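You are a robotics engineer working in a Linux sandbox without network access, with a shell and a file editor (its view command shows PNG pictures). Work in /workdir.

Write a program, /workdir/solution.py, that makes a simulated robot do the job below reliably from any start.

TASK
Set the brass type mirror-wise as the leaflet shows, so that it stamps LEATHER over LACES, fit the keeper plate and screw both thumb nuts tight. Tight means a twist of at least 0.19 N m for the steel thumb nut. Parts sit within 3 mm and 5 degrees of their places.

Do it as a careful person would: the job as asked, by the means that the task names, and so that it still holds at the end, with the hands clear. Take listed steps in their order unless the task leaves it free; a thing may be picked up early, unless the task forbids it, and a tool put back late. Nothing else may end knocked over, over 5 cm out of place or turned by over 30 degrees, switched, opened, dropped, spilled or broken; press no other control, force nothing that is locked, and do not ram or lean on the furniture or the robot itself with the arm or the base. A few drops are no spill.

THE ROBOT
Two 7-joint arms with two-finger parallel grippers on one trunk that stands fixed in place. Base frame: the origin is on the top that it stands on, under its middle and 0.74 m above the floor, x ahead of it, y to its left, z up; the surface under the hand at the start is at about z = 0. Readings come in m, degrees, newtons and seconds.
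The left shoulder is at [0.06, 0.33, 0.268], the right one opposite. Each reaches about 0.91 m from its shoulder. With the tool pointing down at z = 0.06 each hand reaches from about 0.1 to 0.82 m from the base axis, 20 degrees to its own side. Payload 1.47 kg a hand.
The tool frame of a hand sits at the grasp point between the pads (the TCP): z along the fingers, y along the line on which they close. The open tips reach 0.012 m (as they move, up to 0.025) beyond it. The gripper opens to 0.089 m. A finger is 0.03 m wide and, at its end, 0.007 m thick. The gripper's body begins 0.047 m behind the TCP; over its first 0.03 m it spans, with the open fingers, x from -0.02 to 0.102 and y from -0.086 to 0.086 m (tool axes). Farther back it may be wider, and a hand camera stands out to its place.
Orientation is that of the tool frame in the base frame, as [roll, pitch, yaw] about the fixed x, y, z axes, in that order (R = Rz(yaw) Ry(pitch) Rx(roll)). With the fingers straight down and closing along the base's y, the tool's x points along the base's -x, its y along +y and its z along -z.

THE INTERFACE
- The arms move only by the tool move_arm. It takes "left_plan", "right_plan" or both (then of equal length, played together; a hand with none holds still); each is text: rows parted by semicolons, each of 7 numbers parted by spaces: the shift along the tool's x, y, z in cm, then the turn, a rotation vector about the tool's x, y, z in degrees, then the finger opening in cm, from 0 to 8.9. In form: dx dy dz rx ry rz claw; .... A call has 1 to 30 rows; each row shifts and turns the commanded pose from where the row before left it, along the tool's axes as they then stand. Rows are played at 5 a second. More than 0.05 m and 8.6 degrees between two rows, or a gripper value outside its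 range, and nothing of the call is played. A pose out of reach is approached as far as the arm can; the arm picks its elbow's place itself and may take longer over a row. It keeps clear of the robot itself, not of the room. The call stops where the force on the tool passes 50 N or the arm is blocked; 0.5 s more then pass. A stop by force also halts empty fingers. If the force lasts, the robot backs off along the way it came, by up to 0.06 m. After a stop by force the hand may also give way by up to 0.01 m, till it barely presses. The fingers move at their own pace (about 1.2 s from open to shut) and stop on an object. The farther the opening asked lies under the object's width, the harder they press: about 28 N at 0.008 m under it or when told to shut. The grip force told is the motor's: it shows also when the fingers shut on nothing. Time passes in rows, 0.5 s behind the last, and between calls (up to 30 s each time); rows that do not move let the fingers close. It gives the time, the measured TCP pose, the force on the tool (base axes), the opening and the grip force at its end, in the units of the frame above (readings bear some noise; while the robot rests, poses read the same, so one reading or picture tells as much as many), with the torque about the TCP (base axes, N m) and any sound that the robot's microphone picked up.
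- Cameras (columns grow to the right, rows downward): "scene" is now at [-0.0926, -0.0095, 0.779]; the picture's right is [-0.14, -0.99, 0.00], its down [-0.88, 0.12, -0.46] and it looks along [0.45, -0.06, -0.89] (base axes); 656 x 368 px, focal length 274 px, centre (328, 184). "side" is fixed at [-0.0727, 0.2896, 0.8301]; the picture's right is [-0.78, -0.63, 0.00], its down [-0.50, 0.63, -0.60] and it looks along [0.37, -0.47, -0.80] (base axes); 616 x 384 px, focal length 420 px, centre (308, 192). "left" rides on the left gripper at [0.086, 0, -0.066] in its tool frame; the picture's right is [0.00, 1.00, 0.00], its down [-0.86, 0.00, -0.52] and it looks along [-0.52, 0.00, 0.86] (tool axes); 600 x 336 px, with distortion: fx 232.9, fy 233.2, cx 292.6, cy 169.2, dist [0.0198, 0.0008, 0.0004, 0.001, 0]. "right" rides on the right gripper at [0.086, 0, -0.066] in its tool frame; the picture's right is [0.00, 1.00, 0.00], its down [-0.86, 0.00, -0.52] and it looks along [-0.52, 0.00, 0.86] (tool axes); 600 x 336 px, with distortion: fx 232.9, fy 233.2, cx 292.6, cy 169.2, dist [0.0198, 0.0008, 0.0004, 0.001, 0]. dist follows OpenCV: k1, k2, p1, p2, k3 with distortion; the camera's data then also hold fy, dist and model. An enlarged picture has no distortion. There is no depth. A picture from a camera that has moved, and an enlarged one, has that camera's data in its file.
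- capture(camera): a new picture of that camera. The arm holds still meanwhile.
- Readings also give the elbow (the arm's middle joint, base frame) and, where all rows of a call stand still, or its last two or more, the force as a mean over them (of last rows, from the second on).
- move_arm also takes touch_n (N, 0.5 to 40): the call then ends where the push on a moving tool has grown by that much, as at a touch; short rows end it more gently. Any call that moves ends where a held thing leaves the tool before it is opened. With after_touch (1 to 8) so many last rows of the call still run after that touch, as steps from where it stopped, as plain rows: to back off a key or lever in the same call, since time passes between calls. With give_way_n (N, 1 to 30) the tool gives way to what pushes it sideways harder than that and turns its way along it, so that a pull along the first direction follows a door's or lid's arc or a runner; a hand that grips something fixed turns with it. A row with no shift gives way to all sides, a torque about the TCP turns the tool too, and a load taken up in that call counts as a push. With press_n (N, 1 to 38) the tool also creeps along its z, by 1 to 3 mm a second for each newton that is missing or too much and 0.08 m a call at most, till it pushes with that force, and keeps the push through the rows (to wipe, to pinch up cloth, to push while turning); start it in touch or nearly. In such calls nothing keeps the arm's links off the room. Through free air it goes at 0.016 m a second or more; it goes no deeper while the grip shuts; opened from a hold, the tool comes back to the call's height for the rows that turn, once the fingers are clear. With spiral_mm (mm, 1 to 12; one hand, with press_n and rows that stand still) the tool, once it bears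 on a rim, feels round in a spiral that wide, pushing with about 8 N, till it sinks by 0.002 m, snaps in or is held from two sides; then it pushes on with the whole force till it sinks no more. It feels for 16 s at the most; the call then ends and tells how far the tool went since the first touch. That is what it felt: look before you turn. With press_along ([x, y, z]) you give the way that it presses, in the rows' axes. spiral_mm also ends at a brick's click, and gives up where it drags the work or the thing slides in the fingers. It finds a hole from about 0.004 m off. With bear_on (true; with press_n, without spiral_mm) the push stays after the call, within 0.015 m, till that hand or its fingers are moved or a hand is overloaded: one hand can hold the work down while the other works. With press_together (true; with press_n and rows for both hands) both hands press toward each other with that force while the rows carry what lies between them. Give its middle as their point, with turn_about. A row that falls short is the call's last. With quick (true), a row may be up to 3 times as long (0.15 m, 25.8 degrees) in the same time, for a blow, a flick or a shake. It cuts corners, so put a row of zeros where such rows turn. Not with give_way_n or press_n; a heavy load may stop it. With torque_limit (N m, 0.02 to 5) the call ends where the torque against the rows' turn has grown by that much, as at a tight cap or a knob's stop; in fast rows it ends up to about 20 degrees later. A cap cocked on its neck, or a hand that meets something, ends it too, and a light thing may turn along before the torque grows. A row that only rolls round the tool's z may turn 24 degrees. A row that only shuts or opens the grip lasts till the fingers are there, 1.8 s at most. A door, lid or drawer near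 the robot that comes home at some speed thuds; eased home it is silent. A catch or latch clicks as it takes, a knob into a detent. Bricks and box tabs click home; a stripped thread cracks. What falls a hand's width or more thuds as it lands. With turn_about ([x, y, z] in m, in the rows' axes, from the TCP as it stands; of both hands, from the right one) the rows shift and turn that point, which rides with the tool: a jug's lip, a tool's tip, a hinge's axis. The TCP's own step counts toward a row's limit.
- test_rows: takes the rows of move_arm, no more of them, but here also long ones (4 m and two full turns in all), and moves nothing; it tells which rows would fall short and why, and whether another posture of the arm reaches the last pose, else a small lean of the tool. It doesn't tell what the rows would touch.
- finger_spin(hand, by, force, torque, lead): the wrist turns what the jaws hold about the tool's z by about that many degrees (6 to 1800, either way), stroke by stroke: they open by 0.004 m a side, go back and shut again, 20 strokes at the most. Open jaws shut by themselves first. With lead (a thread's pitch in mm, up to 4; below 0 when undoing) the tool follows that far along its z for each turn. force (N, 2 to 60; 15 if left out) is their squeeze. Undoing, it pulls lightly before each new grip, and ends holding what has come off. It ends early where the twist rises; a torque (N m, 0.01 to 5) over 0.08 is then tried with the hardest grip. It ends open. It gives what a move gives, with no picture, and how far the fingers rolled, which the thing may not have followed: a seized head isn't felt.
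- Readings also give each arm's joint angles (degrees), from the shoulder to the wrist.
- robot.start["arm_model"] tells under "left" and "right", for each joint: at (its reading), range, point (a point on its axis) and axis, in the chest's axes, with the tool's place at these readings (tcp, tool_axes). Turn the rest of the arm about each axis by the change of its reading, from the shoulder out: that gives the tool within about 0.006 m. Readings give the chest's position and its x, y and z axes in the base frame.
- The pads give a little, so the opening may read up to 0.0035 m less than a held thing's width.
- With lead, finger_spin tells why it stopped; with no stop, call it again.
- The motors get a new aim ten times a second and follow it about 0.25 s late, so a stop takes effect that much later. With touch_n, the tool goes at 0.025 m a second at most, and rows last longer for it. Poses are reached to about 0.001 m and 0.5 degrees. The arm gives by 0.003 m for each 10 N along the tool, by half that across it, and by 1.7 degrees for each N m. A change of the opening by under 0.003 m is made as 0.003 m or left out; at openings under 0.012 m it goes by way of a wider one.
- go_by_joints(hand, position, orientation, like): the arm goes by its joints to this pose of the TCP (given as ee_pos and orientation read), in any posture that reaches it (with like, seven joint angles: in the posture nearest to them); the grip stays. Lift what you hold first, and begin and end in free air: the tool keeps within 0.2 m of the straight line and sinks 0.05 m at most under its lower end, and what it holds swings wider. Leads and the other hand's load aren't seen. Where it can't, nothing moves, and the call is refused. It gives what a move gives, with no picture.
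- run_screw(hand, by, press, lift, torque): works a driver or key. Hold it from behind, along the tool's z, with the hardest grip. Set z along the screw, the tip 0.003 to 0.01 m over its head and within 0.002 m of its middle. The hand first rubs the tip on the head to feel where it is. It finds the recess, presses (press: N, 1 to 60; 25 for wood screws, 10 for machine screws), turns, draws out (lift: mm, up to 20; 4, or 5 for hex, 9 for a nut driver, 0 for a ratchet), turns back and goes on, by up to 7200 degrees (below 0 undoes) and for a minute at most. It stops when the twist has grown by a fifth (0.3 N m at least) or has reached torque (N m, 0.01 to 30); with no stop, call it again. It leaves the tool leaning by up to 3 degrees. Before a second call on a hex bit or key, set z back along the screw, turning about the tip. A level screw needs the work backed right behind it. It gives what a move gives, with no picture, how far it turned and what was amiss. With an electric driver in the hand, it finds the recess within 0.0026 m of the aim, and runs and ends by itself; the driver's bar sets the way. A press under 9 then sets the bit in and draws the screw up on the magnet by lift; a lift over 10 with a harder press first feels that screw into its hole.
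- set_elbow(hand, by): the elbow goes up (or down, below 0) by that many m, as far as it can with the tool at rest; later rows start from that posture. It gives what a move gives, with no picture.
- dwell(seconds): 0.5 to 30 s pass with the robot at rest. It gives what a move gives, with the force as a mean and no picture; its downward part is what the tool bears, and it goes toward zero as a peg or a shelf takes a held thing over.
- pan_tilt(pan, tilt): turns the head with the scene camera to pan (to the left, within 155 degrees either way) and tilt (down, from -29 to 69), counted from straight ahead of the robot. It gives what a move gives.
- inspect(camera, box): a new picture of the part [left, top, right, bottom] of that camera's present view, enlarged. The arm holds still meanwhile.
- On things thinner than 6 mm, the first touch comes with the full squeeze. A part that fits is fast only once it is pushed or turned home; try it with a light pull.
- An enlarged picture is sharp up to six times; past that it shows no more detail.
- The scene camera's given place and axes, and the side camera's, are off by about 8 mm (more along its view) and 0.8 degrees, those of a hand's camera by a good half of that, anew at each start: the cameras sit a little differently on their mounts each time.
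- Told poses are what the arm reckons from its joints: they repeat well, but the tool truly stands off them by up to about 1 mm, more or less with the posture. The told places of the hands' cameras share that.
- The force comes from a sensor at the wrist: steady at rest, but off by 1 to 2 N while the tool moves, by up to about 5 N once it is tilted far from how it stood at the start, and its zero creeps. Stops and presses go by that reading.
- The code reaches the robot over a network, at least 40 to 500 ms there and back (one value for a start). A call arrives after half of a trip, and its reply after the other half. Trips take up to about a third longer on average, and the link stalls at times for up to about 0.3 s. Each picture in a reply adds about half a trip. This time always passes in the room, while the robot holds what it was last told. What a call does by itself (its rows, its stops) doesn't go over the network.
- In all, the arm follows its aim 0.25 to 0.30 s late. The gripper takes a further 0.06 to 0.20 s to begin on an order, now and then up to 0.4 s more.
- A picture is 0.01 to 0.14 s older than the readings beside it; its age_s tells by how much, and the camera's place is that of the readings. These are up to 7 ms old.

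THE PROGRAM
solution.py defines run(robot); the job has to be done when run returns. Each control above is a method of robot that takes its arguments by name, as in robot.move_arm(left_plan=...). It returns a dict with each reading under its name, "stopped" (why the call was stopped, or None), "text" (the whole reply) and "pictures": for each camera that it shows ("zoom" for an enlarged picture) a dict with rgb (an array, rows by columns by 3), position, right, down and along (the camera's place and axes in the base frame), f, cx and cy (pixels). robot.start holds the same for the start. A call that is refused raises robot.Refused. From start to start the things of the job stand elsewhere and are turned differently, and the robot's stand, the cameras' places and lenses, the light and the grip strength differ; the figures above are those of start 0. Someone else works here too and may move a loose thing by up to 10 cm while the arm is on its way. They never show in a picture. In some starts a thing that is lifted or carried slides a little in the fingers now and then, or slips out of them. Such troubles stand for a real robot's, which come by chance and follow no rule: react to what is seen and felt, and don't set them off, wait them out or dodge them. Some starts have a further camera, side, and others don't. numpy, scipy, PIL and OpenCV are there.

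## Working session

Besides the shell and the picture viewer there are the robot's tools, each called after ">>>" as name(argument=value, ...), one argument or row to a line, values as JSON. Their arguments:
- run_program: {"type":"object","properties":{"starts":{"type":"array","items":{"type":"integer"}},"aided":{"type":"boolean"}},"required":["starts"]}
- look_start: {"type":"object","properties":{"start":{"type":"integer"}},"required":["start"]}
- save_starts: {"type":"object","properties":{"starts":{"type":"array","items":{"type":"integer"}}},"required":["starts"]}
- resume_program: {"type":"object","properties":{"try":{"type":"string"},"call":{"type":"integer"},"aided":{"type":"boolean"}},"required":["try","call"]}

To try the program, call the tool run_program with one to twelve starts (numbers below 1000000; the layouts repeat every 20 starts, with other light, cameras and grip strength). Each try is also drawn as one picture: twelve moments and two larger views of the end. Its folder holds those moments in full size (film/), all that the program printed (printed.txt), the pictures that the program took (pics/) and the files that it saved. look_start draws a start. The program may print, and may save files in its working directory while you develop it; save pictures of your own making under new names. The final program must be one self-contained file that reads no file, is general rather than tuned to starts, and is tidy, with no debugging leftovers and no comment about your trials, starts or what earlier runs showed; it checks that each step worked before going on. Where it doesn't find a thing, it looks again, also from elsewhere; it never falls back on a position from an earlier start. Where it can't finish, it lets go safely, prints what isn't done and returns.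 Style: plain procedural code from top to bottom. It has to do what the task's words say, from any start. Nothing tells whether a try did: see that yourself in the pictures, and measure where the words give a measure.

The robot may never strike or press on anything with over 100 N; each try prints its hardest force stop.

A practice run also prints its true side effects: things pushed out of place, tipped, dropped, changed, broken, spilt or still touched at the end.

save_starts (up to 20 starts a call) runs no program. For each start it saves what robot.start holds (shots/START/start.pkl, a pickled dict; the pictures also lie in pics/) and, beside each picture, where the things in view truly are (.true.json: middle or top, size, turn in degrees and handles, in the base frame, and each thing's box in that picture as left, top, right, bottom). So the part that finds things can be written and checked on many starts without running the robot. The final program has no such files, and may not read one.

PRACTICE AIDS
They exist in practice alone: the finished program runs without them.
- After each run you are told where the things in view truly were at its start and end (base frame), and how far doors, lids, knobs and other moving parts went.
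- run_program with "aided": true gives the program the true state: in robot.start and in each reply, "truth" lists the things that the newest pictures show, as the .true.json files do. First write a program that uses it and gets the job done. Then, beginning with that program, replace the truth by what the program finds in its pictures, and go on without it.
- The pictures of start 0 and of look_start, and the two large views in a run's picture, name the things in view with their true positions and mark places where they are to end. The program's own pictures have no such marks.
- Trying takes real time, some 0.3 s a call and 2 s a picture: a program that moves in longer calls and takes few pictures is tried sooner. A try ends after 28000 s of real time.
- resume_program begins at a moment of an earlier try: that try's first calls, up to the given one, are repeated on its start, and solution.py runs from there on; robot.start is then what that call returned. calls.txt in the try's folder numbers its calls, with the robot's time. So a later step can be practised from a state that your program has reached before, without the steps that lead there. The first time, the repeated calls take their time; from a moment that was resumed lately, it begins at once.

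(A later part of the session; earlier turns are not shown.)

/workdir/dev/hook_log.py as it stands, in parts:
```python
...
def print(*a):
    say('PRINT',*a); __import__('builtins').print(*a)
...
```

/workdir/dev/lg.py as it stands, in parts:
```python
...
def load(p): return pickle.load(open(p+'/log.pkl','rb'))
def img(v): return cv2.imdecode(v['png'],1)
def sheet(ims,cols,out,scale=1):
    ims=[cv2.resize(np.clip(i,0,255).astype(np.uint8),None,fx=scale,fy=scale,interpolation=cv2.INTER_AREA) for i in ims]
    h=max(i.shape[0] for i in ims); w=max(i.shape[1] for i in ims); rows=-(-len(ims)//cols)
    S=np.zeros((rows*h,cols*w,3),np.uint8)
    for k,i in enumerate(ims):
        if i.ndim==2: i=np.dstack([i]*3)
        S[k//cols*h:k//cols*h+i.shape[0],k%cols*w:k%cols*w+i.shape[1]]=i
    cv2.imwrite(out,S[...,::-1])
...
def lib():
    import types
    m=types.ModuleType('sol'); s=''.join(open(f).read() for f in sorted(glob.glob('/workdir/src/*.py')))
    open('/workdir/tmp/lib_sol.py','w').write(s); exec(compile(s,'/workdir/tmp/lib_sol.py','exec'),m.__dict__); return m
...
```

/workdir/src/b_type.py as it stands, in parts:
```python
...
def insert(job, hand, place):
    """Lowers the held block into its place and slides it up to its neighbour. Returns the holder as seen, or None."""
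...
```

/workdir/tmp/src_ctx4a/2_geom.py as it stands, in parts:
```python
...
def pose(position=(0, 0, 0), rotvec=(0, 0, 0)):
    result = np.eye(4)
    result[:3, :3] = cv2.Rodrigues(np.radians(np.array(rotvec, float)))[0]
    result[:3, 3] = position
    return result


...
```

>>> run_program(
  starts=[101,107,109],
)

```text
start 101: the program ran to its end; ended at 1868 s after 1132 calls; force stops 0; side effects: none; picture: runs/019_start101/film.png
truly, at the start (base frame, m): type holder middle [0.339, 0.065, 0.029], turned -90.0 degrees; letter l block middle [0.363, -0.134, 0.026], turned 82.0 degrees; letter e block middle [0.441, 0.21, 0.026], turned 95.0 degrees; letter a block middle [0.22, -0.064, 0.026], turned 179.0 degrees; letter t block middle [0.285, 0.329, 0.026], turned -145.0 degrees; letter h block middle [0.488, 0.027, 0.012], turned -89.0 degrees; letter e block middle [0.468, 0.108, 0.008], turned -51.0 degrees; letter r block middle [0.462, -0.105, 0.012], turned 40.0 degrees; letter l block middle [0.277, 0.232, 0.026], turned -170.0 degrees; letter a block middle [0.477, -0.062, 0.011], turned 85.0 degrees; letter c block middle [0.395, -0.096, 0.026], turned -59.0 degrees; letter e block middle [0.361, -0.22, 0.026], turned 58.0 degrees; letter s block middle [0.442, 0.245, 0.026], turned 70.0 degrees; blue keeper plate middle [0.2, 0.065, 0.024], turned -90.0 degrees; steel thumb nut middle [0.204, 0.289, 0.019], turned -149.0 degrees; steel thumb nut middle [0.452, -0.159, 0.013], turned 116.0 degrees
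truly, at the end (base frame, m): type holder middle [0.338, 0.064, 0.029], turned -91.0 degrees; letter l block middle [0.281, 0.033, 0.034], turned -91.0 degrees; letter e block middle [0.315, 0.032, 0.034], turned -91.0 degrees; letter a block middle [0.316, 0.048, 0.034], turned -91.0 degrees; letter t block middle [0.316, 0.064, 0.034], turned -91.0 degrees; letter h block middle [0.316, 0.08, 0.034], turned -91.0 degrees; letter e block middle [0.316, 0.096, 0.034], turned -90.0 degrees; letter r block middle [0.316, 0.113, 0.034], turned -91.0 degrees; letter l block middle [0.315, 0.016, 0.034], turned -91.0 degrees; letter a block middle [0.282, 0.049, 0.034], turned -91.0 degrees; letter c block middle [0.282, 0.065, 0.034], turned -91.0 degrees; letter e block middle [0.282, 0.081, 0.034], turned -91.0 degrees; letter s block middle [0.282, 0.097, 0.034], turned -91.0 degrees; blue keeper plate middle [0.299, 0.065, 0.032], turned -91.0 degrees; steel thumb nut middle [0.3, 0.153, 0.039], turned -67.0 degrees; steel thumb nut middle [0.297, -0.023, 0.039], turned 82.0 degrees
The type is set, the keeper plate is on and both thumb nuts are tight.

start 107: the program ran to its end; ended at 8905 s after 2356 calls; force stops 0; side effects: none; picture: runs/019_start107/film.png
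truly, at the start (base frame, m): type holder middle [0.339, 0.065, 0.029], turned -90.0 degrees; letter l block middle [0.476, -0.134, 0.011], turned 64.0 degrees; letter e block middle [0.44, 0.166, 0.026], turned -170.0 degrees; letter a block middle [0.387, -0.219, 0.026], turned -113.0 degrees; letter t block middle [0.246, 0.231, 0.026], turned 180.0 degrees; letter h block middle [0.467, 0.051, 0.011], turned -90.0 degrees; letter e block middle [0.383, 0.242, 0.026], turned 65.0 degrees; letter r block middle [0.478, -0.089, 0.008], turned 157.0 degrees; letter l block middle [0.21, 0.278, 0.026], turned 120.0 degrees; letter a block middle [0.398, -0.138, 0.026], turned 89.0 degrees; letter c block middle [0.318, 0.197, 0.026], turned 149.0 degrees; letter e block middle [0.172, -0.103, 0.026], turned -116.0 degrees; letter s block middle [0.47, 0.264, 0.008], turned 145.0 degrees; blue keeper plate middle [0.2, 0.065, 0.024], turned -90.0 degrees; steel thumb nut middle [0.266, 0.39, 0.005], turned 21.0 degrees; steel thumb nut middle [0.294, -0.189, 0.019], turned -9.0 degrees
truly, at the end (base frame, m): type holder middle [0.337, 0.065, 0.029], turned -90.0 degrees; letter l block middle [0.281, 0.032, 0.034], turned -90.0 degrees; letter e block middle [0.315, 0.032, 0.034], turned -90.0 degrees; letter a block middle [0.281, 0.048, 0.034], turned -90.0 degrees; letter t block middle [0.315, 0.064, 0.034], turned -90.0 degrees; letter h block middle [0.315, 0.08, 0.034], turned -90.0 degrees; letter e block middle [0.315, 0.096, 0.034], turned -90.0 degrees; letter r block middle [0.315, 0.112, 0.034], turned -90.0 degrees; letter l block middle [0.315, 0.016, 0.034], turned -90.0 degrees; letter a block middle [0.315, 0.048, 0.034], turned -90.0 degrees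; letter c block middle [0.281, 0.064, 0.034], turned -90.0 degrees; letter e block middle [0.281, 0.08, 0.034], turned -90.0 degrees; letter s block middle [0.281, 0.097, 0.034], turned -90.0 degrees; blue keeper plate middle [0.298, 0.064, 0.032], turned -90.0 degrees; steel thumb nut middle [0.298, 0.153, 0.039], turned -13.0 degrees; steel thumb nut middle [0.298, -0.023, 0.039], turned -3.0 degrees
Stopped, as a thumb nut does not get tight. Not done: tightening the left thumb nut.

start 109: the program ran to its end; ended at 7997 s after 1680 calls; force stops 0; side effects: none; picture: runs/019_start109/film.png
truly, at the start (base frame, m): type holder middle [0.389, 0.015, 0.029], turned -90.0 degrees; letter l block middle [0.485, -0.161, 0.026], turned -19.0 degrees; letter e block middle [0.508, 0.195, 0.012], turned 32.0 degrees; letter a block middle [0.33, -0.157, 0.026], turned -76.0 degrees; letter t block middle [0.355, 0.343, 0.008], turned 131.0 degrees; letter h block middle [0.392, -0.143, 0.026], turned 140.0 degrees; letter e block middle [0.449, 0.215, 0.026], turned -50.0 degrees; letter r block middle [0.45, -0.2, 0.026], turned -90.0 degrees; letter l block middle [0.275, 0.22, 0.026], turned 79.0 degrees; letter a block middle [0.474, -0.116, 0.026], turned 34.0 degrees; letter c block middle [0.361, 0.16, 0.026], turned 86.0 degrees; letter e block middle [0.385, -0.271, 0.026], turned -170.0 degrees; letter s block middle [0.398, 0.201, 0.026], turned 9.0 degrees; blue keeper plate middle [0.25, 0.015, 0.024], turned -90.0 degrees; steel thumb nut middle [0.267, 0.27, 0.019], turned 31.0 degrees; steel thumb nut middle [0.317, -0.312, 0.005], turned -67.0 degrees
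truly, at the end (base frame, m): type holder middle [0.39, 0.015, 0.029], turned -90.0 degrees; letter l block middle [0.334, -0.018, 0.034], turned -90.0 degrees; letter e block middle [0.368, 0.046, 0.034], turned -90.0 degrees; letter a block middle [0.368, -0.002, 0.034], turned -90.0 degrees; letter t block middle [0.368, 0.014, 0.034], turned -90.0 degrees; letter h block middle [0.368, 0.03, 0.034], turned -90.0 degrees; letter e block middle [0.368, -0.018, 0.034], turned -90.0 degrees; letter r block middle [0.368, 0.062, 0.034], turned -90.0 degrees; letter l block middle [0.368, -0.034, 0.034], turned -90.0 degrees; letter a block middle [0.334, -0.002, 0.034], turned -90.0 degrees; letter c block middle [0.334, 0.014, 0.034], turned -90.0 degrees; letter e block middle [0.334, 0.03, 0.034], turned -90.0 degrees; letter s block middle [0.334, 0.047, 0.034], turned -89.0 degrees; blue keeper plate middle [0.351, 0.015, 0.032], turned -90.0 degrees; steel thumb nut middle [0.267, 0.27, 0.019], turned 31.0 degrees; steel thumb nut middle [0.351, -0.073, 0.039], turned -119.0 degrees
Stopped, as a thumb nut does not get tight. Not done: tightening the right thumb nut, tightening the left thumb nut.
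```

```bash
cd /workdir; for r in 107 109; do echo == $r; sed -n '/start_nut/,$p' runs/019_start$r/log.txt | sed "s/{'hand': //; s/'by': 360, 'lead': 1, 'torque': 0.28}//; s/strokes: .*//" | grep -vE "^.{14}  *sits" | cut -c1-200 > tmp/n$r.txt; done; grep -n "start_nut 1" tmp/n107.txt | head -1; sed -n '/start_nut 1/,$p' tmp/n107.txt | head -34; echo; head -32 tmp/n109.txt
```

```text
== 107
== 109
27:2568.6 c1486start_nut 1
2568.6 c1486start_nut 1
2573.9 c1491  in hand True shift [-0.6  1.1 -0. ] rot [ 0.   0.3 -0. ] sup 0.79 
2573.9 c1492  = sight_holder [-0.7 -0.   0. ] [-0.   0.  -0.2] sup 0.89 
2584.0 c1497    move left {'touch_n': 5} err [-0.4 -0.4  8.6] F [ 0.2  0.2 -0.8] w23.2 TOUCH
2587.3 c1498    move left {'press_n': 6, 'spiral_mm': 3} err [-0.4  0.  -8.3] F [ 0.3  0.6 -0.4] w23.2 stopped in row 3 (left hand): it sank and bears again, or is held from two sides; the commanded p
2587.3 c1498= start_nut True
2587.3 c1498tighten left
2587.3 c1499  spin 'left',  z 60.0 [299.5 153.3] j7 -166.0 None {'fingers rolled': 360.0, 'strokes': 3} 
2609.7 c1502  spin 'left',  z 62.5 [299.4 153. ] j7 -166.2 None {'fingers rolled': 360.0, 'strokes': 3} 
2640.5 c1505  spin 'left',  z 62.1 [299.2 152.8] j7 -167.1 None {'fingers rolled': 360.0, 'strokes': 3} 
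2671.0 c1508  spin 'left',  z 61.0 [300.1 153.2] j7 -166.7 None {'fingers rolled': 360.0, 'strokes': 3} 
2702.0 c1511  spin 'left',  z 61.6 [300.1 153.8] j7 -167.5 None {'fingers rolled': 360.0, 'strokes': 3} 
2733.2 c1514  spin 'left',  z 60.5 [298.5 153.1] j7 -166.5 None {'fingers rolled': 360.0, 'strokes': 3} 
2763.6 c1517  spin 'left',  z 62.6 [298.2 153.2] j7 -166.4 None {'fingers rolled': 360.0, 'strokes': 3} 
2794.2 c1520  spin 'left',  z 61.8 [299.3 152.8] j7 -167.2 None {'fingers rolled': 360.0, 'strokes': 3} 
2824.9 c1523  spin 'left',  z 61.8 [299.6 151.9] j7 -167.2 None {'fingers rolled': 360.0, 'strokes': 3} 
2855.9 c1526  spin 'left',  z 62.6 [299.5 152.9] j7 -167.6 None {'fingers rolled': 360.0, 'strokes': 3} 
2886.9 c1529  spin 'left',  z 62.2 [299.2 153.2] j7 -166.6 None {'fingers rolled': 360.0, 'strokes': 3} 
2917.7 c1532  spin 'left',  z 62.1 [299.  153.4] j7 -167.3 None {'fingers rolled': 360.0, 'strokes': 3} 
2948.5 c1535  spin 'left',  z 61.7 [298.8 152.4] j7 -167.8 None {'fingers rolled': 360.0, 'strokes': 3} 
2984.0 c1539= tighten False
2995.3 c1548= nut_on_stud nut None [299.7 153.4  38.8] tilt0 yaw0.0 s0.90
3011.5 c1556tighten left
3011.5 c1557  spin 'left',  z 62.1 [298.9 153.6] j7 -165.5 None {'fingers rolled': 360.0, 'strokes': 3} 
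3034.3 c1560  spin 'left',  z 61.3 [299.  152.6] j7 -165.7 None {'fingers rolled': 360.0, 'strokes': 3} 
3064.8 c1563  spin 'left',  z 62.1 [298.9 153.1] j7 -165.8 None {'fingers rolled': 360.0, 'strokes': 3} 
3095.2 c1566  spin 'left',  z 61.5 [300.  152.3] j7 -165.9 None {'fingers rolled': 360.0, 'strokes': 3} 
3125.7 c1569  spin 'left',  z 61.2 [298.9 152.8] j7 -166.5 None {'fingers rolled': 360.0, 'strokes': 3} 
3156.4 c1572  spin 'left',  z 62.8 [298.6 152.8] j7 -165.8 None {'fingers rolled': 360.0, 'strokes': 3} 
3186.9 c1575  spin 'left',  z 63.9 [299.9 152.8] j7 -166.1 None {'fingers rolled': 360.0, 'strokes': 3} 
3217.6 c1578  spin 'left',  z 62.1 [298.8 153.2] j7 -166.4 None {'fingers rolled': 360.0, 'strokes': 3} 
3247.9 c1581  spin 'left',  z 61.8 [298.8 153.7] j7 -166.4 None {'fingers rolled': 360.0, 'strokes': 3} 
3278.4 c1584  spin 'left',  z 62.5 [299.5 152.3] j7 -166.1 None {'fingers rolled': 360.0, 'strokes': 3} 
3308.9 c1587  spin 'left',  z 62.3 [299.  153.6] j7 -166.3 None {'fingers rolled': 360.0, 'strokes': 3} 

1135.6 c769 start_nut -1
1144.3 c775   in hand True shift [-1.2  0.  -0. ] rot [-0.  -0.1 -0. ] sup 0.70 
1144.3 c776   = sight_holder [-0.3 -0.6  0. ] [0.  0.  0.1] sup 0.99 
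1152.4 c780     move right {'touch_n': 5} err [-0.7  0.1  7.7] F [-0.1 -0.1 -0.1] w23.2 TOUCH
1152.4 c780 = start_nut True
1152.4 c780 tighten right
1152.4 c781   spin 'right',  z 64.3 [350.9 -72.8] j7 2.8 None {'fingers rolled': 360.0, 'strokes': 4} 
1188.9 c784   spin 'right',  z 62.5 [350.1 -73.6] j7 2.6 None {'fingers rolled': 360.0, 'strokes': 4} 
1219.7 c787   spin 'right',  z 62.5 [350.3 -73.5] j7 2.9 None {'fingers rolled': 360.0, 'strokes': 4} 
1250.0 c790   spin 'right',  z 62.7 [349.9 -72.5] j7 3.6 None {'fingers rolled': 360.0, 'strokes': 4} 
1280.7 c793   spin 'right',  z 61.9 [350.3 -73.6] j7 2.8 None {'fingers rolled': 360.0, 'strokes': 4} 
1311.6 c796   spin 'right',  z 63.2 [350.5 -73.6] j7 4.1 None {'fingers rolled': 360.0, 'strokes': 4} 
1342.6 c799   spin 'right',  z 63.8 [350.5 -73.6] j7 3.4 None {'fingers rolled': 360.0, 'strokes': 4} 
1374.3 c802   spin 'right',  z 61.8 [350.3 -74.1] j7 3.5 None {'fingers rolled': 360.0, 'strokes': 4} 
1404.8 c805   spin 'right',  z 62.3 [350.  -73.8] j7 3.6 None {'fingers rolled': 360.0, 'strokes': 4} 
1435.7 c808   spin 'right',  z 61.8 [351.2 -73. ] j7 4.7 None {'fingers rolled': 360.0, 'strokes': 4} 
1466.8 c811   spin 'right',  z 62.7 [351.2 -73. ] j7 4.8 None {'fingers rolled': 360.0, 'strokes': 4} 
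1497.9 c814   spin 'right',  z 63.2 [351.1 -73.1] j7 4.1 None {'fingers rolled': 360.0, 'strokes': 4} 
1528.7 c817   spin 'right',  z 61.9 [350.4 -73.5] j7 5.0 None {'fingers rolled': 360.0, 'strokes': 4} 
1564.2 c821 = tighten False
1573.2 c830 = nut_on_stud nut None [351.  -73.5  39.3] tilt0 yaw0.0 s0.84
1584.8 c836 tighten right
1584.8 c837   spin 'right',  z 61.9 [350.5 -73.9] j7 2.0 None {'fingers rolled': 360.0, 'strokes': 4} 
1615.5 c840   spin 'right',  z 62.1 [350.  -73.7] j7 2.5 None {'fingers rolled': 360.0, 'strokes': 4} 
1646.1 c843   spin 'right',  z 62.5 [350.8 -73.6] j7 2.9 None {'fingers rolled': 360.0, 'strokes': 4} 
1676.8 c846   spin 'right',  z 63.3 [351.2 -73. ] j7 3.7 None {'fingers rolled': 360.0, 'strokes': 4} 
1708.0 c849   spin 'right',  z 61.9 [350.4 -73.2] j7 3.2 None {'fingers rolled': 360.0, 'strokes': 4} 
1738.8 c852   spin 'right',  z 62.1 [350.7 -74. ] j7 3.3 None {'fingers rolled': 360.0, 'strokes': 4} 
1769.9 c855   spin 'right',  z 62.4 [350.4 -73.8] j7 4.2 None {'fingers rolled': 360.0, 'strokes': 4} 
1800.7 c858   spin 'right',  z 61.8 [350.5 -74.1] j7 4.1 None {'fingers rolled': 360.0, 'strokes': 4} 
1831.8 c861   spin 'right',  z 62.1 [351.1 -72.9] j7 4.1 None {'fingers rolled': 360.0, 'strokes': 4} 
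1862.6 c864   spin 'right',  z 62.2 [350.5 -73.3] j7 4.0 None {'fingers rolled': 360.0, 'strokes': 4} 
```

```bash
cd /workdir && python3 - <<'E'
import json,glob,sys
for s in range(20):
    T={}
    for f in glob.glob('shots/%d/pics/*true.json'%s):
        for t in json.load(open(f))['things']:
            if 'nut' in t['name']: T[tuple(t['centre'])]=t
    print(s,[(t['centre'],t['tilt'],{k:v for k,v in t.items() if k not in('name','centre','size','yaw','tilt','box','foot_top_z')}) for t in T.values()])
sys.path.insert(0,'dev')
from lg import *
S=lib(); ims=[]
for r in('runs/019_start107','runs/019_start109'):
    L,J=load(r)
    for tag,call,views,extra in L:
        if tag=='inhand' and extra[1].arms[extra[0]].load.kind=='nut': ims.append(img(views[0]))
        if tag=='pick':
            th=[t for t in extra[2].things if np.allclose(t.pose[:3,3],extra[1])]
            if th and th[0].kind=='nut': ims.append(img(views[0]))
sheet(ims,2,'tmp/m.png',1)
E
```

```text
0 [([0.266, 0.224, 0.019], 0, {}), ([0.361, -0.305, 0.019], 0, {})]
1 [([0.204, 0.289, 0.019], 0, {}), ([0.452, -0.159, 0.013], 56, {})]
2 [([0.238, 0.173, 0.019], 0, {}), ([0.283, -0.201, 0.019], 0, {})]
3 [([0.372, 0.323, 0.012], 54, {}), ([0.313, -0.153, 0.019], 0, {})]
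4 [([0.26, 0.3, 0.019], 0, {}), ([0.219, -0.1, 0.019], 0, {})]
5 [([0.357, 0.276, 0.019], 0, {}), ([0.433, -0.282, 0.019], 0, {})]
6 [([0.227, 0.233, 0.019], 0, {}), ([0.215, -0.067, 0.019], 0, {})]
7 [([0.266, 0.39, 0.005], 180, {}), ([0.294, -0.189, 0.019], 0, {})]
8 [([0.302, 0.277, 0.019], 0, {}), ([0.305, -0.227, 0.019], 0, {})]
9 [([0.267, 0.27, 0.019], 0, {}), ([0.317, -0.312, 0.005], 180, {})]
10 [([0.267, 0.173, 0.019], 0, {}), ([0.368, -0.296, 0.019], 0, {})]
11 [([0.267, 0.244, 0.019], 0, {}), ([0.315, -0.282, 0.019], 0, {})]
12 [([0.328, 0.319, 0.019], 0, {}), ([0.409, -0.251, 0.019], 0, {})]
13 [([0.252, 0.275, 0.019], 0, {}), ([0.394, -0.279, 0.019], 0, {})]
14 [([0.242, 0.284, 0.019], 0, {}), ([0.331, -0.193, 0.019], 0, {})]
15 [([0.344, 0.136, 0.019], 0, {}), ([0.218, -0.241, 0.019], 0, {})]
16 [([0.275, 0.173, 0.019], 0, {}), ([0.34, -0.192, 0.019], 0, {})]
17 [([0.227, 0.322, 0.019], 0, {}), ([0.381, -0.238, 0.019], 0, {})]
18 [([0.267, 0.177, 0.019], 0, {}), ([0.277, -0.293, 0.019], 0, {})]
19 [([0.326, 0.188, 0.019], 0, {}), ([0.357, -0.231, 0.019], 0, {})]
```

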